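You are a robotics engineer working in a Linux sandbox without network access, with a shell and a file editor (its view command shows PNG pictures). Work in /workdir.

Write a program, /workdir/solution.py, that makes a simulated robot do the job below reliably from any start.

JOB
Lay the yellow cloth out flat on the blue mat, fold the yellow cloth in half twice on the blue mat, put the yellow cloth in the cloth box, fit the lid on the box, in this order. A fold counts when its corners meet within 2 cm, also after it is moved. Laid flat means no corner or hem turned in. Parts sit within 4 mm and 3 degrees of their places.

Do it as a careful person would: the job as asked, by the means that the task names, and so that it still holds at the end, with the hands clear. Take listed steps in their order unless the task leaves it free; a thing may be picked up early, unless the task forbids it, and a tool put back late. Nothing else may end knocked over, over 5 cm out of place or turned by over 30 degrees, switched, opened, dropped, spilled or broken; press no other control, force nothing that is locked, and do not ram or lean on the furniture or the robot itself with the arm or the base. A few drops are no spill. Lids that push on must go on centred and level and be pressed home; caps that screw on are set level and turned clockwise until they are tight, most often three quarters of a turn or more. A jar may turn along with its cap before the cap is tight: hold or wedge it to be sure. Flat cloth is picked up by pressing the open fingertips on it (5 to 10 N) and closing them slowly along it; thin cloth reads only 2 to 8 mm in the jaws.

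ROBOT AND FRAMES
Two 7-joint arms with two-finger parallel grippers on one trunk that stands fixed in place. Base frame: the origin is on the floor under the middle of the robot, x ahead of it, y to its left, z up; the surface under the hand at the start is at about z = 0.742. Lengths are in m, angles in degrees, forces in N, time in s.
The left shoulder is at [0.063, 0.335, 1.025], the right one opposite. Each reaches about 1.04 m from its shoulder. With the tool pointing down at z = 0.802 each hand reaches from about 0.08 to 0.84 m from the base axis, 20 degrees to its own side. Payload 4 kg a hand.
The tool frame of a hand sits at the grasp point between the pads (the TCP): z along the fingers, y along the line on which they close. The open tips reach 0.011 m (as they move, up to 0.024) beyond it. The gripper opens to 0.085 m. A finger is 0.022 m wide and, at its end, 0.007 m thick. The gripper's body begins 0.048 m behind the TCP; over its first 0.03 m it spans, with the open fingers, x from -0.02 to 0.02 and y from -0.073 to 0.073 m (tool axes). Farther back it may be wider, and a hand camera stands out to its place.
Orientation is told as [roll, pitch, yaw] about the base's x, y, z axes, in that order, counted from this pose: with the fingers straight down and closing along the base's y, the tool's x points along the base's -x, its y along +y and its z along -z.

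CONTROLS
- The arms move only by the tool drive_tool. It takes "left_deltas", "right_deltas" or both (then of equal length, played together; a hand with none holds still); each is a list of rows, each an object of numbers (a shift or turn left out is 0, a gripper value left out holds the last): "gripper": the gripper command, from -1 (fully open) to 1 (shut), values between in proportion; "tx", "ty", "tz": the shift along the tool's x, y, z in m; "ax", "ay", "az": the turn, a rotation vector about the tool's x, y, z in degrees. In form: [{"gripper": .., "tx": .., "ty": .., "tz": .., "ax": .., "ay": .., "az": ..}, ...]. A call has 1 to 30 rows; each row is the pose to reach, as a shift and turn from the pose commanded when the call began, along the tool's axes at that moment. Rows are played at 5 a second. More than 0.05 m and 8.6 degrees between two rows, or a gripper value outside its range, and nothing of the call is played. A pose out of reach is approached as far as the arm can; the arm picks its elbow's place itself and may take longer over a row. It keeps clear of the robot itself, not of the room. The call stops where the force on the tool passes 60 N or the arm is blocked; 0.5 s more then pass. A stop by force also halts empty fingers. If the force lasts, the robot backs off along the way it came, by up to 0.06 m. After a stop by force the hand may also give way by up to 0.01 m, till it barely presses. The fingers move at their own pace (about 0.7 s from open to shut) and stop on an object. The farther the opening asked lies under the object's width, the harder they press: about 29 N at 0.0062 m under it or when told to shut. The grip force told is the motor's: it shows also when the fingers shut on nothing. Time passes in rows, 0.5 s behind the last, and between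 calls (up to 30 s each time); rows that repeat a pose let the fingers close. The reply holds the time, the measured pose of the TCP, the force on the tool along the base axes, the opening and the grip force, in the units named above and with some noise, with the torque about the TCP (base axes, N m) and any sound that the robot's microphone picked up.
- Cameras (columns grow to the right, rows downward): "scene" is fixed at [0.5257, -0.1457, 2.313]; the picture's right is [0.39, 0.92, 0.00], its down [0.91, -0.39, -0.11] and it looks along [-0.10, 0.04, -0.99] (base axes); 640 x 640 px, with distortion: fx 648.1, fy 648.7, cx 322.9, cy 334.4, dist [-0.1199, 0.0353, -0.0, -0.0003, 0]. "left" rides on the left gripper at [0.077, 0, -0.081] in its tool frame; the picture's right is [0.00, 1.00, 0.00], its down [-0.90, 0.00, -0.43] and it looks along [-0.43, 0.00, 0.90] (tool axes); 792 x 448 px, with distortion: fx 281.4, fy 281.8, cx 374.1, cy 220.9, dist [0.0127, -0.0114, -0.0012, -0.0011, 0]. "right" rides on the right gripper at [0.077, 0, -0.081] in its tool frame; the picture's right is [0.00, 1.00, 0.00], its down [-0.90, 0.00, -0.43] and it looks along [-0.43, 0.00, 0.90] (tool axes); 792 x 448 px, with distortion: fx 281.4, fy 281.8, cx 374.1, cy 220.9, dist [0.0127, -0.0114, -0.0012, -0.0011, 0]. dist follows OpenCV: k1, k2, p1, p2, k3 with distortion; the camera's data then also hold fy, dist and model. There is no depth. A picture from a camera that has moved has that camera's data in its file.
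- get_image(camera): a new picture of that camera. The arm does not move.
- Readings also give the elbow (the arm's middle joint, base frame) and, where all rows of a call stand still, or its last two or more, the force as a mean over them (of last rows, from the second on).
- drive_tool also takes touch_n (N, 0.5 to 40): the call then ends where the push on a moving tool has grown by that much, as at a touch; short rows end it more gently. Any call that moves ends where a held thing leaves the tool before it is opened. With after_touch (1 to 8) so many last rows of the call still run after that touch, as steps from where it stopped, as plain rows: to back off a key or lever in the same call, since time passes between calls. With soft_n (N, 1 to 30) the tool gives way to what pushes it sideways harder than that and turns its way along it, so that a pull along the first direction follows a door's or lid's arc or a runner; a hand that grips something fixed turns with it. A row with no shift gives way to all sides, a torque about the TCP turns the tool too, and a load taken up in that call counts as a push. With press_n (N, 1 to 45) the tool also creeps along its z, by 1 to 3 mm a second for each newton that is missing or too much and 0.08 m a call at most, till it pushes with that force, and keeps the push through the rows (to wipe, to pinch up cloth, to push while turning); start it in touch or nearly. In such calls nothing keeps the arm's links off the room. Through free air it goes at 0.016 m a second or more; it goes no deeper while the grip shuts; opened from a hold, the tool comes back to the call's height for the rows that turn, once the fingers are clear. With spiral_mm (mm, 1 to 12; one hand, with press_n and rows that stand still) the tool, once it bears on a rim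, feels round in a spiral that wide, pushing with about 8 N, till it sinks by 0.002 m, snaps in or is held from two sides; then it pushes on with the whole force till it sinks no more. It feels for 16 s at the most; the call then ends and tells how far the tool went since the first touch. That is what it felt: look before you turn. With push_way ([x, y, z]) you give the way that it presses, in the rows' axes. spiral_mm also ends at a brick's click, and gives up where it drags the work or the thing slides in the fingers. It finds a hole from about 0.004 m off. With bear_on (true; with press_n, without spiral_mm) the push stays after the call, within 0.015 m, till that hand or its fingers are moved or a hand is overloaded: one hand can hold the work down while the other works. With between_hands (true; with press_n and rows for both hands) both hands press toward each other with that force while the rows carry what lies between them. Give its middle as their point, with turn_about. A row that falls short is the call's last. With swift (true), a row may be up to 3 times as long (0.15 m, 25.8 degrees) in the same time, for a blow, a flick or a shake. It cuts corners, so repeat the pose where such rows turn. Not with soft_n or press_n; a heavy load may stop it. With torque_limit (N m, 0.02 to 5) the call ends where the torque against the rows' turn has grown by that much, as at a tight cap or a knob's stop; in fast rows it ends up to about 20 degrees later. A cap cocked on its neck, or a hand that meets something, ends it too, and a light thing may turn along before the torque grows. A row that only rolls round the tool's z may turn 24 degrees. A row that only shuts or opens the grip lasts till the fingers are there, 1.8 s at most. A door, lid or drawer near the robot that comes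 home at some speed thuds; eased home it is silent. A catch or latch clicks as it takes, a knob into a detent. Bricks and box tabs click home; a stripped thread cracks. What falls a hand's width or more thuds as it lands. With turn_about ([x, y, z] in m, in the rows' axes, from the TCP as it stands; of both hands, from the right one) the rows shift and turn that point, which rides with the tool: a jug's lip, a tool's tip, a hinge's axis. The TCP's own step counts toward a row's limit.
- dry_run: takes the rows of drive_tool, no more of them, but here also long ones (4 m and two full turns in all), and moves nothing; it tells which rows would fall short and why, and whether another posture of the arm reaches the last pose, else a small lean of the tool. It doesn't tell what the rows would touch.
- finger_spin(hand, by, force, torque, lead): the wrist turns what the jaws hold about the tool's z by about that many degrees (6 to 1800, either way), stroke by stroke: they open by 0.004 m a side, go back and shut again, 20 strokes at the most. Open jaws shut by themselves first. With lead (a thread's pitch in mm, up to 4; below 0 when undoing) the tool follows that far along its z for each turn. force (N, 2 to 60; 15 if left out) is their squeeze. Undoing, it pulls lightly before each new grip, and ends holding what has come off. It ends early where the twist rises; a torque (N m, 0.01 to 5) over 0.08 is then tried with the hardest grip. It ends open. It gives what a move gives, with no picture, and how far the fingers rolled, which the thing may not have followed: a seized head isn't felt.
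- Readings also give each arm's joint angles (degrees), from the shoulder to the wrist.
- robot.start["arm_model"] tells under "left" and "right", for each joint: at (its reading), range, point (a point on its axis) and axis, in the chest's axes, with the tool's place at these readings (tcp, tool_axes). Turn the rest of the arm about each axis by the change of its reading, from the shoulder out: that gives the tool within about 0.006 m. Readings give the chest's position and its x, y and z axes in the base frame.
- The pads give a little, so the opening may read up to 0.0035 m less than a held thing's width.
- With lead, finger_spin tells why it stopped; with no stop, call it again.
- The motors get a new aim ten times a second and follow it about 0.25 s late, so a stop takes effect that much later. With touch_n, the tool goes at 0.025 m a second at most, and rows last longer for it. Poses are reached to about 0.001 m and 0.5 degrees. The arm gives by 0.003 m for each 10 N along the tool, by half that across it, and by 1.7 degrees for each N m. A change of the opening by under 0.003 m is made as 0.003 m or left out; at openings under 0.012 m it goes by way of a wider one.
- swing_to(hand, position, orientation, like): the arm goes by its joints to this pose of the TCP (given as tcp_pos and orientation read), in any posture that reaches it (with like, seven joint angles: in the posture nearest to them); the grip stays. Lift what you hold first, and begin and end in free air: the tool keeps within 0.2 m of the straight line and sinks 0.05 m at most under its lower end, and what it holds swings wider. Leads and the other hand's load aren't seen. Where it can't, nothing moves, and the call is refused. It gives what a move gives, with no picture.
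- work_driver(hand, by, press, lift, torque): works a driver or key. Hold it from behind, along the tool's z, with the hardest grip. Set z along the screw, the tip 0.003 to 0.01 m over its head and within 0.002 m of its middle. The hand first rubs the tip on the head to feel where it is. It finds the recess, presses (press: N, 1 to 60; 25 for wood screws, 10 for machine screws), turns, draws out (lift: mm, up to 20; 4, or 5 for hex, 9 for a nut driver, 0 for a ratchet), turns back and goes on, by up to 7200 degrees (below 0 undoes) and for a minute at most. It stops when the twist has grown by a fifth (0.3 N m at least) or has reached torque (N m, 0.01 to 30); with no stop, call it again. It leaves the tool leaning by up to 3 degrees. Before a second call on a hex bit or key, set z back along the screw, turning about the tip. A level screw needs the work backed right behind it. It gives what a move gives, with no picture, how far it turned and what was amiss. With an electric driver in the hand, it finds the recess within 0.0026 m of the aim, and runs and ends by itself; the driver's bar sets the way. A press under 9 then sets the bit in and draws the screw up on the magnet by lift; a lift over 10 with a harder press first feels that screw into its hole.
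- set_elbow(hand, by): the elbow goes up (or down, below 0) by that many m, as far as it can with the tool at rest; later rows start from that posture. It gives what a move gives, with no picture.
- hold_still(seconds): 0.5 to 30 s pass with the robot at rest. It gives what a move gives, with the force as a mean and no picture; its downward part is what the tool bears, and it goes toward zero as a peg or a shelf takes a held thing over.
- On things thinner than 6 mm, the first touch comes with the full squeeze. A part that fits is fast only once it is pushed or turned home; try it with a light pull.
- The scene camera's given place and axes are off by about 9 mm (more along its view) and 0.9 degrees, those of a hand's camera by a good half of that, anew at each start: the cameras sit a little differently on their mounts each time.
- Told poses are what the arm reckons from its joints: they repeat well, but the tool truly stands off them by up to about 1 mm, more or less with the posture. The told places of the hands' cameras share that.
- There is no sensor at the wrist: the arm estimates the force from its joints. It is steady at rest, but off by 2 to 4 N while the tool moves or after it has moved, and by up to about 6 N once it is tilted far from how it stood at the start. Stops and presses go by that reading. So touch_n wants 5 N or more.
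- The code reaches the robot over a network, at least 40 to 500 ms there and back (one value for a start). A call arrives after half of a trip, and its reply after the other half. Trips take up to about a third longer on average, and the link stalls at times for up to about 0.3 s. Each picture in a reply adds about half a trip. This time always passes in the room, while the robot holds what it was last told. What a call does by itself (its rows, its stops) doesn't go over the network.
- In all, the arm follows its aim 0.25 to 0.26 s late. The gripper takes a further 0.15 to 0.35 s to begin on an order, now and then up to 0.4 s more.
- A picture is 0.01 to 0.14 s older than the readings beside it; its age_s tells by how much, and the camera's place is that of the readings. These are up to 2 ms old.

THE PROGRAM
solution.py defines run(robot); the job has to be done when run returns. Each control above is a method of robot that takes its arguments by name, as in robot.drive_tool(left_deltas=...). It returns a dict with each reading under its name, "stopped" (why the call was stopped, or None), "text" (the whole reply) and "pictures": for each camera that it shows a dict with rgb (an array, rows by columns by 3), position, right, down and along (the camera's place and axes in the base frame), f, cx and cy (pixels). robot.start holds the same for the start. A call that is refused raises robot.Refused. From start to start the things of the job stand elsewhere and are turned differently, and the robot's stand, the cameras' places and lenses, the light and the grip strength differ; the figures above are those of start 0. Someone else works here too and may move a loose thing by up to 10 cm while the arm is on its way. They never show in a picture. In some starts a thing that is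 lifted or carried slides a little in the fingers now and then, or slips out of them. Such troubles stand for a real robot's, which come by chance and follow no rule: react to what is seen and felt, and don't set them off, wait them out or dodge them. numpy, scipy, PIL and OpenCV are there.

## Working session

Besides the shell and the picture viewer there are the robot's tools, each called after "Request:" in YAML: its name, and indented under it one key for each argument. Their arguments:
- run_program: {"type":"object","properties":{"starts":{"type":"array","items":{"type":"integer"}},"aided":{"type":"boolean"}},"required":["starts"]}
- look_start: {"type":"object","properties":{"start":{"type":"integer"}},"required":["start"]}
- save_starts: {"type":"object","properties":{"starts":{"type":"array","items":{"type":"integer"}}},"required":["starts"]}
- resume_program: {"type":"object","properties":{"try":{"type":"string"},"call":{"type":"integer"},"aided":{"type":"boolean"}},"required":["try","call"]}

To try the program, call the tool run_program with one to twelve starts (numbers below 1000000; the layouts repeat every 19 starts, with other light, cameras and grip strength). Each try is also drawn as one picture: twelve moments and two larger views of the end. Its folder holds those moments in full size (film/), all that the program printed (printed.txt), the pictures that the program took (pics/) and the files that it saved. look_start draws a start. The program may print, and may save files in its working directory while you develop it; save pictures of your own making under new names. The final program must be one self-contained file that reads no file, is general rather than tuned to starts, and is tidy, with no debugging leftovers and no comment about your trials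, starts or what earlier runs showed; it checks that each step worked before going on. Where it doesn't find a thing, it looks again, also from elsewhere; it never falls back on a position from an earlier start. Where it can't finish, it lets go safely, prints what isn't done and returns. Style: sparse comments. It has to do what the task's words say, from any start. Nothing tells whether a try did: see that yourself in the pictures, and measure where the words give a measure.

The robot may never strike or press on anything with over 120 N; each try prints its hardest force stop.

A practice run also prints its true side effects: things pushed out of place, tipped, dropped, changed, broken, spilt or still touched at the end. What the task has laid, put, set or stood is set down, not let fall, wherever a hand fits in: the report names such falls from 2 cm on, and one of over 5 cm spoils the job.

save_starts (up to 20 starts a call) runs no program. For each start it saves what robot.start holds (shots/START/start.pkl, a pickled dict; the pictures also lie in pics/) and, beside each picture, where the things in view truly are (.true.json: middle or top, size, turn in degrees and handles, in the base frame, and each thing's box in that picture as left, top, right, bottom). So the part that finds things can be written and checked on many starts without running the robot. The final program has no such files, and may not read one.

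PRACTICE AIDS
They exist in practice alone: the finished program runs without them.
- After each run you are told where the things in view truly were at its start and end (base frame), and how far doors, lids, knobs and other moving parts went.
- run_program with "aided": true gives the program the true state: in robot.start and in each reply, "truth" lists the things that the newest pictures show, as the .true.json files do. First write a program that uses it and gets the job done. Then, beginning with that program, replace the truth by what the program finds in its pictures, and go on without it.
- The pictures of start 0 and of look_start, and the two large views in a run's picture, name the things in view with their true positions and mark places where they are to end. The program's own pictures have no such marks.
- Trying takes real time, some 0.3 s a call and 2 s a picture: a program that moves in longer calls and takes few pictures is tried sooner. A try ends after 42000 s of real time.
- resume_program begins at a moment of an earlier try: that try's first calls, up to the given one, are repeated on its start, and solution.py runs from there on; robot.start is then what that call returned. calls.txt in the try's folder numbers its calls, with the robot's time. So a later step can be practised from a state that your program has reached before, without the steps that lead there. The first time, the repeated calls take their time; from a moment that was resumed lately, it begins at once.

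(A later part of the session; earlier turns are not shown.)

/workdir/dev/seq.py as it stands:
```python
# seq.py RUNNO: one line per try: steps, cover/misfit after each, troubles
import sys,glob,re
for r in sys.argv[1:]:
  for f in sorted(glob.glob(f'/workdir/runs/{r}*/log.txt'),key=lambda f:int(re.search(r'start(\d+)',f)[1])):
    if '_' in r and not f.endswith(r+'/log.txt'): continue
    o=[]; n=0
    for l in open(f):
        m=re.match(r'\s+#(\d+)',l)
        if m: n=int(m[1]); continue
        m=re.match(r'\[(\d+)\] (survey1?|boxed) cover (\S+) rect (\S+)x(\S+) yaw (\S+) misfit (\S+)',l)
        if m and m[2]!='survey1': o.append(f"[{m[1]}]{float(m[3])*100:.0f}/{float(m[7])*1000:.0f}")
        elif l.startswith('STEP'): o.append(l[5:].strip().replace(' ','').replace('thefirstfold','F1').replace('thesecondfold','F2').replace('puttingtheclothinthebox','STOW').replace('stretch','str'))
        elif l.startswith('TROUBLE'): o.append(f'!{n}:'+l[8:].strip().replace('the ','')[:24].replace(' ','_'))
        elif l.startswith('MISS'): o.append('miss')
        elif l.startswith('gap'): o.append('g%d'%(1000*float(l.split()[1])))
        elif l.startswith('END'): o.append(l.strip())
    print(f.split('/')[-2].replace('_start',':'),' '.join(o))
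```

```bash
cd /workdir; python3 dev/seq.py 054
```

```text
054:0 !23:lid_is_no_longer_where_i [45]24/58 open miss g328 [95]25/45 open !111:cloth_is_no_longer_where [118]25/44 open g309 [163]33/83 open g269 [205]23/61 open g339 g269 [263]30/80 open g244 g251 [324]34/101 open miss g319 g274
054:2 !23:lid_is_no_longer_where_i [45]25/44 open miss !54:cloth_is_no_longer_where [63]26/51 open g185 g413 [121]34/101 open g193 g228 [178]50/71 open g185 g254 [239]50/34 open g337 g268 [298]56/31 open g238 g254 [358]49/39 open
054:3 [38]22/75 open g316 [78]28/69 open g351 g260 [135]48/69 open g313 g290 [192]46/69 open g228 g265 [251]48/87 edge14 g309 [273]71/10 draw [282]100/8 F1 ENDS [[0.164, 0.161], [0.16, 0.16]] [301]51/8 F2 ENDS [[0.165, 0.164], [0.16, 0.162]] [335]26/10 STOW [356]26/16 !377:lid_is_no_longer_where_i
054:5 [38]31/64 open g242 g316 [96]58/41 edge-13 g306 [117]69/19 draw [126]100/8 F1 ENDS [[0.163, 0.161], [0.16, 0.163]] [145]51/6 F2 ENDS [[0.163, 0.176], [0.167, 0.163]] [173]32/51 open g339 [215]34/42 open g344 [258]39/85 open g346 [300]24/31 open g282 g388 [360]26/58 open
054:6 [38]27/45 open g267 g230 [96]54/30 open g353 g360 [154]44/141 open g222 [196]61/58 open !206:stopped_in_row_21_(left_ [214]46/81 open g301 g377 [270]29/46 open g375 g232 [328]57/23 draw [337]98/10 F1 ENDS [[0.162, 0.162], [0.16, 0.164]] [356]51/11 F2 ENDS [[0.173, 0.162], [0.167, 0.164]]
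054:7 [38]27/71 open g337 g298 [97]46/68 open g227 g295 [156]54/51 edge21 g313 [177]70/21 draw [186]101/7 F1 ENDS [[0.161, 0.162], [0.163, 0.167]] [205]52/8 F2 ENDS [[0.164, 0.165], [0.162, 0.163]] [246]26/11 STOW [267]25/12 END 5
054:8 [38]25/56 open miss g332 [87]31/44 open g329 [125]38/128 open g299 [167]25/43 open g288 [209]26/52 open g276 [251]23/35 open g233 g300 [309]21/39 open g271 [353]22/46 open g240
054:9 [38]23/89 open g373 g157 [94]27/83 open g261 g300 [151]50/64 open g271 !178:right_hand_has_lost_clot [187]30/58 open g278 [227]35/33 open g250 [267]35/88 edge-20 miss g222 [295]24/45 open miss g368 g334 [359]39/73 open
054:10 [38]30/57 open g328 g268 [96]58/39 edge6 g305 [117]68/10 draw [126]100/5 F1 ENDS [[0.162, 0.164], [0.162, 0.162]] [145]52/10 F2 ENDS [[0.178, 0.165], [0.172, 0.164]] [179]31/45 open g296 [221]26/53 open g303 [263]22/28 open g172 g395 [323]28/60 open g338 [365]42/122 open
054:12 [38]27/66 open g291 g254 [94]66/36 draw [103]96/58 edge-92 g309 [126]71/13 draw [135]100/10 F1 ENDS [[0.167, 0.164], [0.159, 0.158]] [154]51/8 F2 ENDS [[0.173, 0.162], [0.156, 0.16]] [190]26/11 STOW [211]27/16 !241:stopped_in_row_8_(right_ !257:stopped_in_row_5_(right_ !316:stopped_in_row_16_(right
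054:14 [38]21/79 open g228 g352 [94]30/53 open g273 [134]41/69 open g296 g246 [193]38/63 open g276 g301 [252]38/125 open g272 g196 [309]47/46 open g205 [349]31/82 open g296
054:16 [38]30/82 open miss g392 g292 [102]42/93 open g375 g305 [160]71/9 draw [169]100/7 F1 ENDS [[0.163, 0.164], [0.158, 0.162]] [188]52/6 F2 ENDS [[0.169, 0.166], [0.169, 0.166]] [223]32/46 open g256 g414 [279]44/82 open g365 g270 [336]66/7 draw [345]100/11 F1 ENDS [[0.165, 0.168], [0.158, 0.162]] [364]50/12 F2 ENDS [[0.182, 0.166], [0.179, 0.164]] !376:uneven
```

```bash
cd /workdir; for s in 3 5 6 7 10 12 16; do echo "== $s"; awk '/STEP the second/{on=1} on&&/STEP (open|edge|draw)/{on=0} /boxed \(/{print; on=0} on' runs/054_start$s/log.txt | grep -E "^--|STRIP|GRIP|ENDS|TROUBLE|TRUE cloth \[" | sed 's/gaps \[.*, \([0-9]*, [0-9]*\)\]/g \1/; s/TRUE cloth.*open/T/' | cut -c1-110; done
```

```text
== 3
STRIP [4, 2, 2] [] 0
-- 303 drag (-94 244 1) (-104 239 2) (-106 -114 1) (-100 -110 1) top 15 gaps [7, 10]
STRIP [19, 18, 17] [3] 1
-- 310 drag (-84 242 1) (-86 235 3) (-87 -113 1) (-90 -109 2) top 17 gaps [4, 7]
STRIP [1, 0, 0] [6, 6, 6, 7, 10, 8, 6, 5, 5, 5, 5] 14
-- 316 drag (-84 242 1) (-86 234 3) (-88 -111 2) (-90 -109 2) top 14 gaps [3, 8]
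GRIP 0 l:1.7/31 r:2.0/31
-- 326 pinch (-87 223 1) (-87 215 3) (-92 -97 3) (-95 -96 3) top 31 gaps [3, 7]
ENDS [[0.165, 0.164], [0.16, 0.162]]
-- 330 hang (-85 192 25) (-86 220 38) (-76 183 28) (-75 184 26) top 197 g 39, 39
  T 0.27 top 0.020 g 15, 16
GRIP 0 r:2.3/31
-- 346 gather (-85 145 1) (-84 130 4) (-72 140 1) (-73 145 2) top 48 g 15, 18
-- 347 drawn (-116 59 1) (-124 46 4) (-107 50 1) (-106 53 2) top 63 gaps [16, 19]
-- 348 drawn (-241 -164 5) (-251 -179 8) (-236 -170 5) (-234 -168 5) top 49 gaps [18, 21]
  T 0.26 top 0.036 g 18, 21
-- 357 boxed (-139 -252 5) (-141 -270 8) (-133 -255 5) (-131 -252 5) top 36 g 18, 21
== 5
STRIP [1, 1, 3] [] 1
-- 147 drag (-108 241 10) (-108 -113 2) (-94 -112 1) (-99 241 6) top 15 gaps [10, 13]
STRIP [11, 10, 9] [9, 9, 9, 10, 10, 10, 11, 10, 10, 11, 11] 13
-- 154 drag (-89 242 5) (-87 -110 4) (-94 -111 4) (-97 239 9) top 16 gaps [6, 9]
GRIP 0 l:2.1/26 r:2.1/26
-- 164 pinch (-88 228 5) (-93 -94 3) (-99 -95 4) (-95 226 9) top 31 gaps [6, 8]
ENDS [[0.163, 0.176], [0.167, 0.163]]
-- 168 hang (-91 224 29) (-84 212 23) (69 108 6) (24 191 9) top 199 g 94, 111
  T 0.32 top 0.040 gaps [5, 114]
== 6
STRIP [3, 3, 0] [] 1
-- 358 drag (-101 238 2) (-97 238 2) (-88 -119 2) (-94 -107 11) top 15 gaps [4, 16]
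STRIP [9, 12, 13] [11, 11, 11, 10, 10, 9, 8, 8, 7, 6, 5, 4] 12
-- 366 drag (-81 234 12) (-79 236 12) (-88 -115 3) (-75 -106 11) top 17 gaps [1, 17]
GRIP 0 l:1.6/30 r:2.7/6
GRIP 1 r:2.0/30
-- 377 pinch (-81 223 4) (-83 227 5) (-93 -94 3) (-80 -84 11) top 32 gaps [4, 18]
ENDS [[0.173, 0.162], [0.167, 0.164]]
== 7
STRIP [1, 1, 1] [] 0
-- 207 drag (-104 235 1) (-100 232 1) (-103 -125 1) (-108 -119 7) top 14 gaps [5, 10]
STRIP [18, 17, 17] [3, 3, 3, 4] 3
-- 214 drag (-84 234 3) (-89 231 3) (-91 -125 1) (-88 -116 9) top 19 gaps [6, 12]
STRIP [1, 1, 0] [3, 3, 3, 3] 3
-- 220 drag (-84 233 2) (-89 231 3) (-91 -125 1) (-88 -116 9) top 13 gaps [5, 12]
STRIP [0, 0, 0] [6, 6, 7, 7, 7, 9, 12, 8, 7, 7, 7, 7] 11
-- 226 drag (-85 229 3) (-89 231 3) (-91 -125 1) (-89 -115 9) top 14 gaps [5, 12]
GRIP 0 l:1.6/41 r:2.3/8
GRIP 1 r:2.0/41
-- 237 pinch (-89 214 3) (-91 218 2) (-94 -107 1) (-90 -98 7) top 34 gaps [5, 11]
ENDS [[0.164, 0.165], [0.162, 0.163]]
-- 241 hang (-84 237 33) (-87 226 28) (-80 207 20) (-77 183 30) top 201 g 43, 54
  T 0.26 top 0.020 g 12, 16
GRIP 0 r:2.3/41
-- 257 gather (-86 129 4) (-90 136 3) (-77 136 2) (-76 128 1) top 34 g 12, 15
-- 258 drawn (-112 15 4) (-111 24 3) (-101 21 2) (-101 14 1) top 55 gaps [13, 14]
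-- 259 drawn (-171 -238 8) (-166 -226 8) (-159 -227 7) (-159 -232 5) top 38 gaps [13, 15]
  T 0.26 top 0.028 g 12, 15
-- 268 boxed (-126 -263 8) (-124 -251 9) (-117 -250 7) (-116 -255 5) top 28 g 12, 15
== 10
STRIP [3, 3, 4] [] 1
-- 147 drag (-109 234 2) (-113 -123 1) (-106 -123 1) (-105 235 1) top 15 gaps [4, 7]
STRIP [12, 14, 15] [5, 5, 4, 4, 4, 4, 4, 4, 3, 3, 3, 3] 17
-- 154 drag (-91 234 2) (-95 -121 1) (-104 -120 1) (-89 236 1) top 17 gaps [2, 9]
STRIP [-1, 0, 2] [6, 6, 6, 6, 6, 7, 8, 6, 6, 6, 5, 6] 15
-- 160 drag (-91 232 2) (-95 -121 1) (-104 -120 1) (-89 236 1) top 16 gaps [4, 9]
GRIP 0 l:1.6/36 r:1.6/37
-- 170 pinch (-93 217 2) (-95 -105 2) (-102 -105 1) (-89 228 1) top 34 gaps [7, 11]
ENDS [[0.178, 0.165], [0.172, 0.164]]
-- 174 hang (-91 226 30) (-78 196 23) (-6 124 1) (-7 181 1) top 202 g 100, 104
  T 0.31 top 0.041 g 72, 86
== 12
STRIP [1, 0, 0] [] 0
-- 156 drag (-78 -120 2) (-93 -116 3) (-99 236 17) (-85 230 8) top 17 gaps [14, 17]
STRIP [16, 15, 14] [3, 3] 0
-- 164 drag (-70 -120 2) (-76 -113 3) (-77 242 6) (-81 228 8) top 16 gaps [9, 14]
STRIP [2, 0, -1] [5, 5, 6, 7, 8, 8, 10, 10, 12, 15, 11, 11] 13
-- 170 drag (-70 -120 2) (-76 -109 4) (-78 238 6) (-81 228 8) top 17 gaps [10, 13]
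GRIP 0 l:5.9/4 r:2.5/31
GRIP 1 l:1.9/31
-- 181 pinch (-78 -99 3) (-84 -83 4) (-76 220 8) (-78 212 8) top 34 gaps [8, 17]
ENDS [[0.173, 0.162], [0.156, 0.16]]
-- 185 hang (-86 203 21) (-86 199 38) (-77 221 30) (-78 217 31) top 202 g 21, 25
  T 0.26 top 0.023 g 18, 19
GRIP 0 r:1.9/29
-- 201 gather (-72 147 1) (-76 127 1) (-70 141 10) (-71 140 10) top 28 g 17, 19
-- 202 drawn (-85 77 1) (-98 64 1) (-97 67 5) (-86 70 10) top 48 gaps [16, 18]
-- 203 drawn (-218 -132 5) (-233 -146 5) (-238 -145 9) (-220 -142 15) top 34 gaps [19, 23]
  T 0.27 top 0.027 g 19, 24
-- 212 boxed (-117 -227 5) (-122 -246 5) (-127 -249 9) (-113 -236 15) top 27 g 19, 24
== 16
STRIP [2, 1, 3] [] 0
-- 190 drag (-101 -113 1) (-99 243 6) (-92 244 1) (-96 -113 1) top 15 gaps [5, 9]
STRIP [19, 18, 22] [2] 0
-- 198 drag (-83 -114 2) (-77 241 7) (-82 243 1) (-82 -113 1) top 17 gaps [1, 7]
STRIP [-1, -1, 1] [7, 7, 7, 8, 11, 8, 7, 6, 6, 6, 7, 5] 14
-- 204 drag (-82 -112 2) (-78 238 6) (-82 243 1) (-82 -113 1) top 12 gaps [1, 8]
GRIP 0 l:1.6/27 r:1.6/27
-- 214 pinch (-83 -98 1) (-71 226 6) (-71 236 1) (-80 -103 1) top 32 gaps [5, 11]
ENDS [[0.169, 0.166], [0.169, 0.166]]
-- 218 hang (-74 226 22) (-75 257 32) (40 163 1) (60 110 1) top 199 gaps [32, 56]
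  T 0.32 top 0.036 gaps [11, 98]
STRIP [0, 0, 3] [6, 6, 5, 5, 6, 5, 3, 2] 10
-- 366 drag (-88 -115 2) (-95 -113 2) (-95 243 4) (-97 237 3) top 16 gaps [6, 7]
GRIP 0 l:4.4/4 r:1.6/27
GRIP 1 l:2.0/26
-- 377 pinch (-94 -94 2) (-94 -102 2) (-84 238 5) (-88 217 1) top 29 gaps [8, 21]
ENDS [[0.182, 0.166], [0.179, 0.164]]
TROUBLE uneven
```

```bash
cd /workdir && wc -l src/*.py && cat src/a_base.py src/b_shape.py
```

```text
  521 src/a_base.py
   90 src/b_shape.py
  109 src/c_job.py
  180 src/d_cloth.py
   88 src/dbg.py
  168 src/e_spread.py
  147 src/f_fold.py
  153 src/g_lid.py
   49 src/z_run.py
 1505 total
"""Lay the cloth flat, fold it twice, put it in its box and fit the lid.

Places are in the mat's frame: origin at its middle, x away from the robot, y to the left,
z the height over the mat. A hand's place is that of its closed fingertips.
"""
import re
from collections import namedtuple
from contextlib import suppress
from itertools import permutations, product

import cv2
import numpy as np
from scipy.optimize import least_squares
from scipy.spatial.transform import Rotation

HANDS = ("left", "right")
SIDE = {"left": 1, "right": -1}
OTHER = {"left": "right", "right": "left"}

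TABLE_Z = 0.742
MAT = (0.487, 1.02)
TABLE_EDGE = -MAT[0] / 2
CLOTH, LAYER = 0.355, 0.00105
BOX, BOX_HEIGHT = 0.25, 0.045
LID, LID_HEIGHT, LID_PLUG = 0.254, 0.010, 0.006
SIGN_X, SIGN_TOP = 0.195, 0.38

TIP = 0.025
WRIST = 0.335
UPPER_ARM, FOREARM = 0.421, 0.314
OPEN = 0.085
DOWN = np.diag([-1.0, 1.0, -1.0])


class Trouble(Exception):
    """A step did not work; it may be tried again."""


class Slipped(Trouble):
    """Something has left the fingers."""


def heading(degrees):
    return np.array([np.cos(np.radians(degrees)), np.sin(np.radians(degrees))])


def bearing(v):
    return np.degrees(np.arctan2(v[1], v[0]))


def norm(v):
    return np.linalg.norm(v, axis=-1)


def unit(v):
    return v / np.maximum(norm(v), 1e-9)[..., None]


def across(v):
    return np.stack([-v[..., 1], v[..., 0]], -1)


def wrap(angle, period):
    return (angle + period / 2) % period - period / 2


def turn_z(degrees):
    return Rotation.from_euler("z", degrees, degrees=True).as_matrix()


def at_height(xy, z):
    xy = np.asarray(xy, float)
    return np.concatenate([xy, np.broadcast_to(np.asarray(z, float)[..., None], xy.shape[:-1] + (1,))], -1)


class Frame:
    """The mat's frame within the base frame; it lies far ahead until the mat is found."""

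    def __init__(self):
        self.origin, self.axes = np.array([1.0, 0.0, TABLE_Z]), np.eye(3)

    def shift(self, centre, yaw):
        self.origin, self.axes = self.to_base(at_height(centre, 0)), self.axes @ turn_z(yaw)

    def to_base(self, points):
        return self.origin + np.asarray(points) @ self.axes.T

    def from_base(self, points):
        return (np.asarray(points) - self.origin) @ self.axes


# ---------------------------------------------------------------- moving

def spot(xy=None, z=None, yaw=None, grip=None, tilt=None):
    """A waypoint; what is left out stays. tilt: degrees that the wrist leans toward x and y."""
    nan = np.nan
    return np.array([*((nan, nan) if xy is None else xy[:2]), nan if z is None else z, nan if yaw is None else yaw,
                     *((nan, nan) if tilt is None else tilt), nan if grip is None else grip], float)


def finger_shortfall(width):
    """How much less far the tips reach at this opening than when shut."""
    return np.interp(width, [0, 0.02, 0.03, 0.04, 0.06, OPEN], [0, 0.0002, 0.0007, 0.0016, 0.005, 0.013])


class Arms:
    def __init__(self, robot, frame):
        self.robot, self.frame, self.reply = robot, frame, robot.start
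        chest = np.array(robot.start["chest position"])
        self.shoulder = {h: chest + robot.start["arm_model"][h]["point"][1] for h in HANDS}
        self.aim, self.at = {}, {}
        self.adopt()

    def measured(self, hand):
        turn = Rotation.from_euler("xyz", self.reply[hand + "_orientation"], degrees=True).as_matrix()
        return np.array(self.reply[hand + "_tcp_pos"], float), turn @ DOWN

    def tip(self, hand):
        position, axes = self.measured(hand)
        return self.frame.from_base(position + TIP * axes[:, 2])

    def width(self, hand):
        return self.reply[hand + "_grip_width"]

    def squeeze(self, hand):
        return self.reply[hand + "_grasp_force"]

    def force(self, hand):
        return np.array(self.reply[hand + "_force"]) @ self.frame.axes

    def adopt(self, hands=HANDS):
        """Take the measured poses as the commanded ones."""
        for h in hands:
            self.aim[h] = self.measured(h)
            turn = self.frame.axes.T @ self.aim[h][1] @ DOWN
            lean = np.degrees(np.arccos(np.clip(turn[2, 2], -1, 1))) * unit(turn[:2, 2])
            yaw = bearing((self.leaning(lean).T @ turn)[:, 0])
            near, grip = (self.at[h][3], self.at[h][6]) if h in self.at else (0.0, self.width(h))
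            self.at[h] = spot(self.tip(h), self.tip(h)[2], near + wrap(yaw - near, 360), grip, lean)

    @staticmethod
    def leaning(tilt):
        return Rotation.from_rotvec([-tilt[1], tilt[0], 0], degrees=True).as_matrix()

    def reaches(self, hand, tip, axes):
        """Whether the arm takes this pose, clear of the sign behind the mat."""
        foot, up = self.frame.from_base(tip), -axes[:, 2] @ self.frame.axes
        if foot[2] < SIGN_TOP and foot[0] + up[0] * max(0.08, 0.3 - foot[2]) > SIGN_X - 0.063:
            return False
        arm = tip - WRIST * axes[:, 2] - self.shoulder[hand]
        length = norm(arm)
        if length > 0.72:
            return False
        at_wrist = np.arccos(np.clip((length ** 2 + FOREARM ** 2 - UPPER_ARM ** 2) / (2 * length * FOREARM), -1, 1))
        return np.degrees(np.arccos(arm @ axes[:, 2] / length) - at_wrist) < 102

    def has_room(self, hand, tip, axes):
        """Whether the wrist is far enough from the shoulder for the elbow."""
        arm = tip - WRIST * axes[:, 2] - self.shoulder[hand]
        return norm(arm) > 0.265 and norm(arm - [0, 0, UPPER_ARM]) > 0.36

    def takes(self, hand, xy, yaw, tilt):
        """Whether the hand can stand on the mat like this."""
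        pose = self.frame.to_base(at_height(xy, 0.01)), self.frame.axes @ self.leaning(tilt) @ turn_z(yaw) @ DOWN
        return self.reaches(hand, *pose) and self.has_room(hand, *pose)

    def solve(self, hand, s):
        """The TCP's pose for a waypoint, with as much more lean as the arm needs."""
        tip = self.frame.to_base(s[:3])

        def axes(lean):
            return self.frame.axes @ self.leaning(s[4:6] + lean) @ turn_z(s[3]) @ DOWN

        if self.has_room(hand, tip, axes(0)):
            fits, way = self.reaches, unit(self.frame.from_base(self.shoulder[hand])[:2] - s[:2])
        else:
            fits, way = self.has_room, heading(0)
        low, high = 0.0, 0.0 if fits(hand, tip, axes(0)) else 70.0
        while high - low > 0.1:
            middle = (low + high) / 2
            low, high = (low, middle) if fits(hand, tip, axes(middle * way)) else (middle, high)
        return tip - TIP * axes(high * way)[:, 2], axes(high * way)

    def level_tilt(self, hand, xy, yaw, most=16):
        """The least lean that reaches xy and keeps both fingertips on the mat, or None."""
        tilts = (lean * heading(yaw) for lean in sorted(range(-most, most + 1, 2), key=abs))
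        return next((tilt for tilt in tilts if self.takes(hand, xy, yaw, 0.95 * tilt)), None)

    def clearance(self, spots):
        """Roughly, the room left between the two hands and forearms."""
        hands, wrists, forearms = [], [], []
        for h in HANDS:
            position, axes = self.solve(h, spots[h])
            hands.append(position + np.linspace([-0.02, 0, -0.08], [0.06, 0, -0.08], 4) @ axes.T)
            wrists.append(position[None] - (WRIST - TIP) * axes[:, 2])
            forearms.append(np.linspace(wrists[-1][0], self.shoulder[h], 30)[:18])
        return min(norm(a[:, None, :2] - b[:, :2]).min() for a, b in (hands, (wrists[0], forearms[1]), (wrists[1], forearms[0]))) - 0.095

    def move(self, paths, step=0.045, **options):
        """Lead hands through their waypoints together. Returns whether a touch ended the move."""
        paths = {h: [p] if isinstance(p, np.ndarray) else list(p) for h, p in paths.items()}
        track = {h: [self.at[h]] for h in paths}
        for k in range(max(len(p) for p in paths.values())):
            ends = {h: p[min(k, len(p) - 1)] for h, p in paths.items()}
            ends = {h: np.where(np.isnan(e), track[h][-1], e) for h, e in ends.items()}
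            count = max(self.row_count(h, track[h][-1], ends[h], step) for h in paths)
            for h in paths:
                track[h] += list(np.linspace(track[h][-1], ends[h], count + 1)[1:])
        total = len(next(iter(track.values())))
        for first in range(1, total, 30):
            stopped = self.play({h: t[first:first + 30] for h, t in track.items()}, options)
            if stopped and "touch_n" in options and "as was asked" in stopped:
                return True
            if stopped and "left the tool" in stopped and any(h + " hand" in stopped and self.at[h][6] > 0.04 for h in paths):
                return self.move({h: t[first + int(re.search(r"row (\d+)", stopped)[1]) - 1:] for h, t in track.items()}, step, **options)
            if stopped:
                raise (Slipped if "left the tool" in stopped else Trouble)(stopped)
        return False

    def row_count(self, hand, a, b, step):
        count = max(1, int(np.ceil(max(norm(b[:3] - a[:3]) / step, norm(b[3:6] - a[3:6]) / 7.5) - 1e-6)))
        while count < 200:
            poses = [self.solve(hand, s) for s in np.linspace(a, b, count + 1)]
            if all(norm(q[0] - p[0]) < 0.047 and np.trace(p[1].T @ q[1]) > 1 + 2 * np.cos(np.radians(7.8))
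                   for p, q in zip(poses, poses[1:])):
                break
            count += 1 + count // 8
        return count

    @staticmethod
    def next_pose(last, wanted):
        """The wanted pose, turned no farther from the last than a row allows."""
        turn = Rotation.from_matrix(last[1].T @ wanted[1]).as_rotvec(degrees=True)
        axes = last[1] @ Rotation.from_rotvec(unit(turn) * min(norm(turn), 8.3), degrees=True).as_matrix()
        return wanted[0] + TIP * (wanted[1] - axes)[:, 2], axes

    def play(self, track, options):
        """Drive the rows of one call. Returns why it stopped, or None."""
        rows, ends = {}, {}
        for h, spots in track.items():
            position, axes = self.aim[h]
            rows[h + "_deltas"] = []
            ends[h] = self.aim[h]
            for s in spots:
                ends[h] = self.next_pose(ends[h], self.solve(h, s))
                delta = [*(axes.T @ (ends[h][0] - position)),
                         *Rotation.from_matrix(axes.T @ ends[h][1]).as_rotvec(degrees=True),
                         np.clip(1 - 2 * s[6] / OPEN, -1, 1)]
                rows[h + "_deltas"].append(dict(zip(("tx", "ty", "tz", "ax", "ay", "az", "gripper"), map(float, delta))))
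        try:
            self.reply = self.robot.drive_tool(**rows, **options)
        except self.robot.Refused as refusal:
            return str(refusal)
        stopped = self.reply["stopped"]
        for h, spots in track.items():
            self.aim[h], self.at[h] = ends[h], spots[-1].copy()
        dbg_move(self, track, options)  #DBG
        short = [h for h in track if norm(self.measured(h)[0] - ends[h][0]) > 0.015]
        if stopped or short:
            self.adopt(track)
            return stopped or f"the {short[0]} hand fell short"
        for h in track:
            if self.at[h][2] > 0.04 and norm(self.force(h)) < 5 and norm(self.measured(h)[0] - ends[h][0]) > 0.0015:
                self.aim[h] = (self.measured(h)[0], ends[h][1])
        return None

    def wait(self, seconds):
        self.reply = self.robot.hold_still(seconds=seconds)

    def feel_round(self, hand):
        """Press lightly and feel in a spiral for the place where the held thing sinks in."""
        self.reply = self.robot.drive_tool(**{hand + "_deltas": [{"tz": 0.0}] * 3}, press_n=9, spiral_mm=5)
        self.adopt([hand])
        dbg("spiral", self.reply["text"][:300])  #DBG

    def swing_home(self, hand):
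        """Bring the arm into a posture with its elbow out and room to turn the wrist."""
        side = SIDE[hand]
        position = self.shoulder[hand] + [0.32, -0.02 * side, 0.04]
        self.reply = self.robot.swing_to(hand=hand, position=[float(v) for v in position],
                                         orientation=[0, 0, 30 * side], like=[-38, 14, -50, 98, 11, 73, 130])
        self.at[hand][3] = 30 * side
        self.adopt([hand])

    def awkward(self, hand):
        _, lift, twist, *_ = self.reply[hand + "_joint angles"]
        return lift < 5 or not -85 < twist < -20


# ---------------------------------------------------------------- seeing

def yellowness(rgb):
    return (np.minimum(rgb[..., 0], rgb[..., 1]) - rgb[..., 2]) / (rgb.sum(-1) + 45)


def blueness(rgb):
    return np.minimum(rgb[..., 2] - rgb[..., 0], 2.5 * (rgb[..., 2] - rgb[..., 1])) / (rgb.sum(-1) + 45)


def greenness(rgb):
    return (rgb[..., 1] - np.maximum(rgb[..., 0], rgb[..., 2])) / (rgb.sum(-1) + 45)


def paleness(rgb):
    return rgb.min(-1) / (rgb.max(-1) + 40)


class View:
    """A picture with its camera. mount: the camera's error (shift, turn), in its own axes."""

    def __init__(self, picture, frame, mount, hand=None):
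        self.rgb = np.asarray(picture["rgb"], np.float32)
        self.frame, self.mount, self.hand = frame, mount, hand
        self.told = np.array(picture["position"]), np.array([picture[k] for k in ("right", "down", "along")])
        self.focal = np.array([picture["f"], picture.get("fy", picture["f"])])
        self.centre = np.array([picture["cx"], picture["cy"]])
        self.dist = np.array(picture.get("dist", np.zeros(5)), float)
        self.clear = np.ones(self.rgb.shape[:2], np.float32)
        if hand:
            self.mask_fingers()

    def mask_fingers(self):
        rgb = cv2.blur(self.rgb, (3, 3))
        dark = (rgb.max(-1) < 125) & (blueness(rgb) < 0.1) & (yellowness(rgb) < 0.12) & (greenness(rgb) < 0.1)
        dark[:int(self.centre[1] + 0.1 * self.focal[1])] = False
        self.clear[cv2.dilate(cv2.morphologyEx(dark.astype(np.uint8), cv2.MORPH_OPEN, np.ones((7, 7))), np.ones((7, 7))) > 0] = 0

    def pose(self):
        position, axes = self.told
        return (self.frame.from_base(position + self.mount[:3] @ axes),
                Rotation.from_rotvec(self.mount[3:]).as_matrix() @ axes @ self.frame.axes)

    def project(self, points):
        position, axes = self.pose()
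        c = (np.asarray(points) - position) @ axes.T
        depth = np.maximum(c[..., 2], 1e-3)
        x, y = c[..., 0] / depth, c[..., 1] / depth
        k1, k2, p1, p2, k3 = self.dist
        r2 = x * x + y * y
        gain = 1 + r2 * (k1 + r2 * (k2 + r2 * k3))
        pixels = np.stack([x * gain + 2 * p1 * x * y + p2 * (r2 + 2 * x * x),
                           y * gain + p1 * (r2 + 2 * y * y) + 2 * p2 * x * y], -1) * self.focal + self.centre
        return np.where((r2 < 2.8)[..., None], pixels, -99.0)

    def sample(self, points):
        """Colours at a 2D array of places, and whether each is in plain sight."""
        pixels = self.project(points).astype(np.float32)
        return (cv2.remap(self.rgb, pixels, None, cv2.INTER_LINEAR, borderMode=cv2.BORDER_REPLICATE),
                cv2.remap(self.clear, pixels, None, cv2.INTER_LINEAR) > 0.99)

    def sight(self, points):
        """Lines of sight to places, in the camera's axes."""
        position, axes = self.pose()
        return (points - position) @ axes.T

    def land(self, sights, z):
        position, axes = self.pose()
        rays = sights @ axes
        return position[:2] + rays[..., :2] * ((z - position[2]) / rays[..., 2])[..., None]


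class Grid:
    """Square cells on a level plane; rows run along x, columns along y."""

    def __init__(self, low, high, cell):
        self.low, self.cell = np.array(low, float), cell
        self.xy = np.stack(np.meshgrid(*[np.arange(a, b, cell) for a, b in zip(low, high)], indexing="ij"), -1)

    def place(self, row_column):
        return self.low + np.asarray(row_column) * self.cell

    def share(self, views, test, z=0.0):
        """For each cell, the share of the views that see it in which it passes the test; NaN if unseen."""
        hits, seen = 0.0, 0.0
        for view in views:
            rgb, clear = view.sample(at_height(self.xy, z))
            hits, seen = hits + (test(rgb) & clear), seen + clear
        return np.where(seen > 0, hits / np.maximum(seen, 1), np.nan)


class Slab:
    """A level rectangle with upright sides from foot to top."""

    def __init__(self, centre, yaw, size, foot, top):
        self.centre, self.yaw, self.size = np.array(centre, float), float(yaw), np.ones(2) * size
        self.foot, self.top = foot, top

    def sides(self):
        for k in range(4):
            yield heading(self.yaw + 90 * k), self.size[k % 2] / 2, self.size[1 - k % 2] / 2

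    def corners(self):
        return np.array([self.centre + out * reach + across(out) * half for out, reach, half in self.sides()])

    def distance(self, xy):
        """How far places lie outside the rim; below zero inside."""
        return np.max([(xy - self.centre) @ out - reach for out, reach, _ in self.sides()], 0)


def best_rectangle(grid, share, size, yaws, allowed=True):
    """Centre, yaw and score of the rectangle that best covers the share and ends where it ends."""
    signed = np.nan_to_num(2 * share - 1).astype(np.float32)
    radius = int((np.hypot(*size) / 2 + 0.04) / grid.cell)
    offsets = np.stack(np.mgrid[-radius:radius + 1, -radius:radius + 1], -1) * grid.cell
    best = (None, 0.0, -1.0)
    for yaw in yaws:
        beyond = np.maximum(abs(offsets @ heading(yaw)) - size[0] / 2, abs(offsets @ heading(yaw + 90)) - size[1] / 2)
        inside, ring = (beyond < 0) & (beyond > -0.03), (beyond > 0) & (beyond < 0.03)
        kernel = (inside / inside.sum() - ring / ring.sum()) / 4 + (beyond < 0) / (beyond < 0).sum() / 2
        score = np.where(allowed, cv2.filter2D(signed, -1, kernel.astype(np.float32), borderType=cv2.BORDER_CONSTANT), -1)
        peak = np.unravel_index(np.argmax(score), score.shape)
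        if score[peak] > best[2]:
            best = (grid.place(peak), yaw, float(score[peak]))
    return best


def outline_marks(views, slab, tone, step, span):
    """Where each view shows the slab's outline: (view, side, height, lines of sight)."""
    marks = []
    offsets = np.linspace(-span - 0.004, span + 0.004, int((span + 0.004) / 0.00025) + 1)
    for view in views:
        eye = view.pose()[0]
        for k, (out, reach, half) in enumerate(slab.sides()):
            z = slab.foot if (eye[:2] - slab.centre) @ out > reach else slab.top
            line = slab.centre + out * reach + np.linspace(0.02 - half, half - 0.02, 24)[:, None] * across(out)
            rgb, clear = view.sample(at_height(line[:, None] + offsets[:, None] * out, z))
            level = tone(rgb)
            drop = level[:, :-16] - level[:, 16:]
            found = []
            for i, j in enumerate(drop.argmax(1)):
                if drop[i, j] > step and clear[i, j:j + 17].all():
                    slope = np.maximum(-np.diff(level[i, j:j + 17]), 0) ** 2
                    found.append(line[i] + out * (slope @ (offsets[j:j + 16] + 0.00025) / slope.sum()))
            if len(found) >= 4:
                marks.append((view, k, z, view.sight(at_height(found, z))))
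    return marks


def outline_gaps(marks, slab):
    sides = list(slab.sides())
    return np.concatenate([(view.land(sights, z) - slab.centre) @ sides[k][0] - sides[k][1] for view, k, z, sights in marks])


def fit_slabs(jobs, mounts=()):
    """Fit slabs to their outlines, and with them the given camera mounts.

    jobs: (slab, views, tone, step). Returns for each the share of its marks that lie on the outline."""
    slabs = [job[0] for job in jobs]
    sizes = [s.size.copy() for s in slabs]
    quality = [0.0] * len(jobs)
    for span in (0.02, 0.008, 0.004):
        marks = [outline_marks(views, slab, tone, step, span) for slab, views, tone, step in jobs]
        if any(len({m[1] for m in found}) < 3 for found in marks):
            return [0.0] * len(jobs)

        def residuals(v):
            priors = []
            for i, slab in enumerate(slabs):
                slab.centre, slab.yaw, slab.size = v[4 * i:4 * i + 2] / 1000, v[4 * i + 2], sizes[i] + v[4 * i + 3] / 1000
                priors.append(v[4 * i + 3])
            for i, mount in enumerate(mounts):
                mount[:] = v[4 * len(slabs) + 6 * i:][:6] / 1000
                priors += list(mount / ([0.005] * 3 + [0.01] * 3))
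            return np.concatenate([outline_gaps(m, s) / 0.001 for m, s in zip(marks, slabs)] + [priors])

        start = np.concatenate([[*s.centre * 1000, s.yaw, 0] for s in slabs] + [m * 1000 for m in mounts])
        residuals(least_squares(residuals, start, loss="soft_l1" if span > 0.01 else "cauchy", max_nfev=40).x)
        quality = [float(np.mean(abs(outline_gaps(m, s)) < 0.002)) * min(1.0, sum(len(x[3]) for x in m) / 50)
                   for m, s in zip(marks, slabs)]
    return quality


def whiteness(rgb):
    return rgb.min(-1) / 255


def is_pale(rgb):
    return paleness(rgb) > 0.55


def is_green(rgb):
    return greenness(rgb) > 0.1


def disc(radius, hole=0):
    """A kernel that averages over a disc or a ring; its radii are in cells."""
    distance = norm(np.stack(np.mgrid[-radius:radius + 1, -radius:radius + 1], -1))
    kernel = np.float32((distance < radius) & (distance >= hole))
    return kernel / kernel.sum()


def locate_mat(views):
    grid = Grid((-1.0, -0.9), (0.15, 0.9), 0.008)
    centre, yaw, score = best_rectangle(grid, grid.share(views, lambda c: blueness(c) > 0.1), MAT, range(-20, 21))
    return Slab(centre, yaw, MAT, 0, 0) if score > 0.1 else None


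def locate_lid(views):
    grid = Grid((-0.36, -0.66), (0.36, 0.7), 0.005)
    green = np.nan_to_num(grid.share(views, is_green, 0.025)) > 0.45
    centre, yaw, score = best_rectangle(grid, grid.share(views, is_pale, LID_HEIGHT), (LID, LID), range(-45, 45, 3),
                                        cv2.dilate(green.astype(np.uint8), np.ones((7, 7))) > 0)
    return Slab(centre, yaw, LID, LID_HEIGHT, LID_HEIGHT) if score > 0.5 else None


def locate_knob(view):
    grid = Grid((-0.3, -0.56), (0.2, 0.56), 0.003)
    green, pale = (np.nan_to_num(grid.share([view], test, 0.03)).astype(np.float32) for test in (is_green, is_pale))
    score = cv2.filter2D(green, -1, disc(8)) * (cv2.filter2D(pale, -1, disc(25, 16)) > 0.8)
    return grid.place(np.unravel_index(np.argmax(score), score.shape)) if score.max() > 0.25 else None


def locate_box(views, lid):
    grid = Grid((-0.36, -0.66), (0.36, 0.66), 0.005)
    allowed = (abs(grid.xy[..., 0]) < 0.2) & (abs(grid.xy[..., 1]) < 0.5) & (norm(grid.xy - lid.centre) > 0.18)
    share = grid.share(views, lambda c: is_pale(c) | (yellowness(c) > 0.12), BOX_HEIGHT * 0.7)
    pale = np.nan_to_num(grid.share(views, is_pale, BOX_HEIGHT * 0.7))
    allowed &= cv2.blur(pale, (48, 48)) > 0.3
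    centre, yaw, score = best_rectangle(grid, share, (BOX, BOX), range(-45, 45, 3), allowed)
    return Slab(centre, yaw, BOX, 0.002, BOX_HEIGHT) if score > 0.45 else None



def is_yellow(rgb):
    return yellowness(rgb) > 0.08


class Corner:
    """A tip of the outline: its place, the way into the cloth, and how square it is."""

    def __init__(self, xy, inward, score):
        self.xy, self.inward, self.score = xy, inward, score


class Shape:
    """The cloth's outline on the mat."""

    def __init__(self, views, z=0.002):
        self.views = views
        self.grid = Grid((TABLE_EDGE - 0.004, -0.56), (0.28, 0.52), 0.002)
        share = self.grid.share(views, is_yellow, z)
        mask = cv2.morphologyEx((np.nan_to_num(share) > 0.99).astype(np.uint8), cv2.MORPH_CLOSE, np.ones((3, 3)))
        contours = cv2.findContours(mask, cv2.RETR_EXTERNAL, cv2.CHAIN_APPROX_NONE)[0]
        contour = max(contours, key=cv2.contourArea, default=None)
        if contour is None or cv2.contourArea(contour) * self.grid.cell ** 2 < 0.002:
            raise Trouble("the cloth is not in sight")
        self.mask = cv2.drawContours(np.zeros_like(mask), [contour], 0, 1, -1).astype(np.float32)
        self.outline = self.grid.place(contour[:, 0, ::-1])
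        self.cover = self.mask.sum() * self.grid.cell ** 2 / CLOTH ** 2
        self.centre = self.grid.xy[self.mask > 0].mean(0)
        self.loose = np.maximum(self.mask, np.nan_to_num(share, nan=1) > 0).astype(np.float32)

    def sample(self, layer, points):
        cells = ((points - self.grid.low) / self.grid.cell)[..., ::-1].astype(np.float32)
        return cv2.remap(layer, cells.reshape(len(cells), -1, 2), None, cv2.INTER_LINEAR).reshape(cells.shape[:-1])

    def corners(self, radius=0.06):
        """The tips of the outline, the squarest first."""
        angles = np.arange(0, 360, 4)
        fan = heading(angles).T[:, None] * np.linspace(0.012, radius, 8)[:, None]
        cover, loose = (self.sample(m, self.outline[:, None, None] + fan).mean(-1) for m in (self.mask, self.loose))
        off = abs(wrap(angles[:, None] - angles, 360))
        wedge, flanks = off < 45, (off > 45) & (off < 90)
        score = cover @ (wedge / wedge.sum(0)) - loose @ ((off > 45) / flanks.sum(0))
        best = score.max(1) * (self.outline[:, 0] > TABLE_EDGE + 0.007)
        found = []
        for i in np.argsort(-best):
            if best[i] > 0.2 and all(norm(self.outline[i] - c.xy) > 0.05 for c in found):
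                found.append(Corner(self.outline[i], unit(cover[i] @ heading(angles).T), float(best[i])))
        return found

    def hem_near(self, xy):
        """The point of the outline nearest to xy."""
        point = self.outline[np.argmin(norm(self.outline - xy))]
        around = heading(np.arange(0, 360, 10)).T
        return Corner(point, unit(self.sample(self.mask, point + 0.02 * around[None])[0] @ around), 0.0)

    def square_corner(self, corner):
        """Where the two hems beside a square corner meet; None if they are not about there."""
        hems = np.array([heading(bearing(corner.inward) + turn) for turn in (-45, 45)])
        xy = corner.xy
        for span in (0.035, 0.012):
            local = (self.outline - xy) @ hems.T
            beside = [local[(abs(local[:, k]) < span) & (abs(local[:, 1 - k] - span - 0.02) < 0.02), k] for k in (0, 1)]
            if min(map(len, beside)) < 8:
                return None
            xy = xy + np.array([np.median(b) - self.grid.cell / 2 for b in beside]) @ hems
        return Corner(xy, corner.inward, corner.score)

    def rectangle(self):
        """The rectangle that the outline follows best, its yaw within 45 degrees of zero."""
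        yaw = wrap(cv2.minAreaRect(np.float32(self.outline * 1000))[2], 90)
        axes = np.array([heading(yaw), heading(yaw + 90)])
        low, high = np.percentile(self.outline @ axes.T, [6, 94], axis=0)
        return Slab((low + high) / 2 @ axes, yaw, high - low + self.grid.cell, 0, 0)

    def misfit(self, slab):
        """How far the outline and the rim of the slab are apart at worst."""
        corners = slab.corners()
        gaps = norm(np.linspace(corners, np.roll(corners, 1, 0), 100).reshape(-1, 1, 2) - self.outline)
        return max(gaps.min(0).max(), gaps.min(1).max())

    def folded(self, times):
        """The rectangle, if the outline is that of the cloth lying flat and folded so many times; else None."""
        slab = self.rectangle()
        off = slab.size - CLOTH / np.array([(1, 1), (2, 1), (2, 2)][times])
        neat = off.min() > -0.01 and off.max() < 0.011 and self.misfit(slab) < (0.018 if times else 0.014)
        return slab if neat and self.cover * 2 ** times > 0.955 and not self.overhangs() else None

    def overhangs(self):
        return self.outline[:, 0].min() < TABLE_EDGE + 0.002
```

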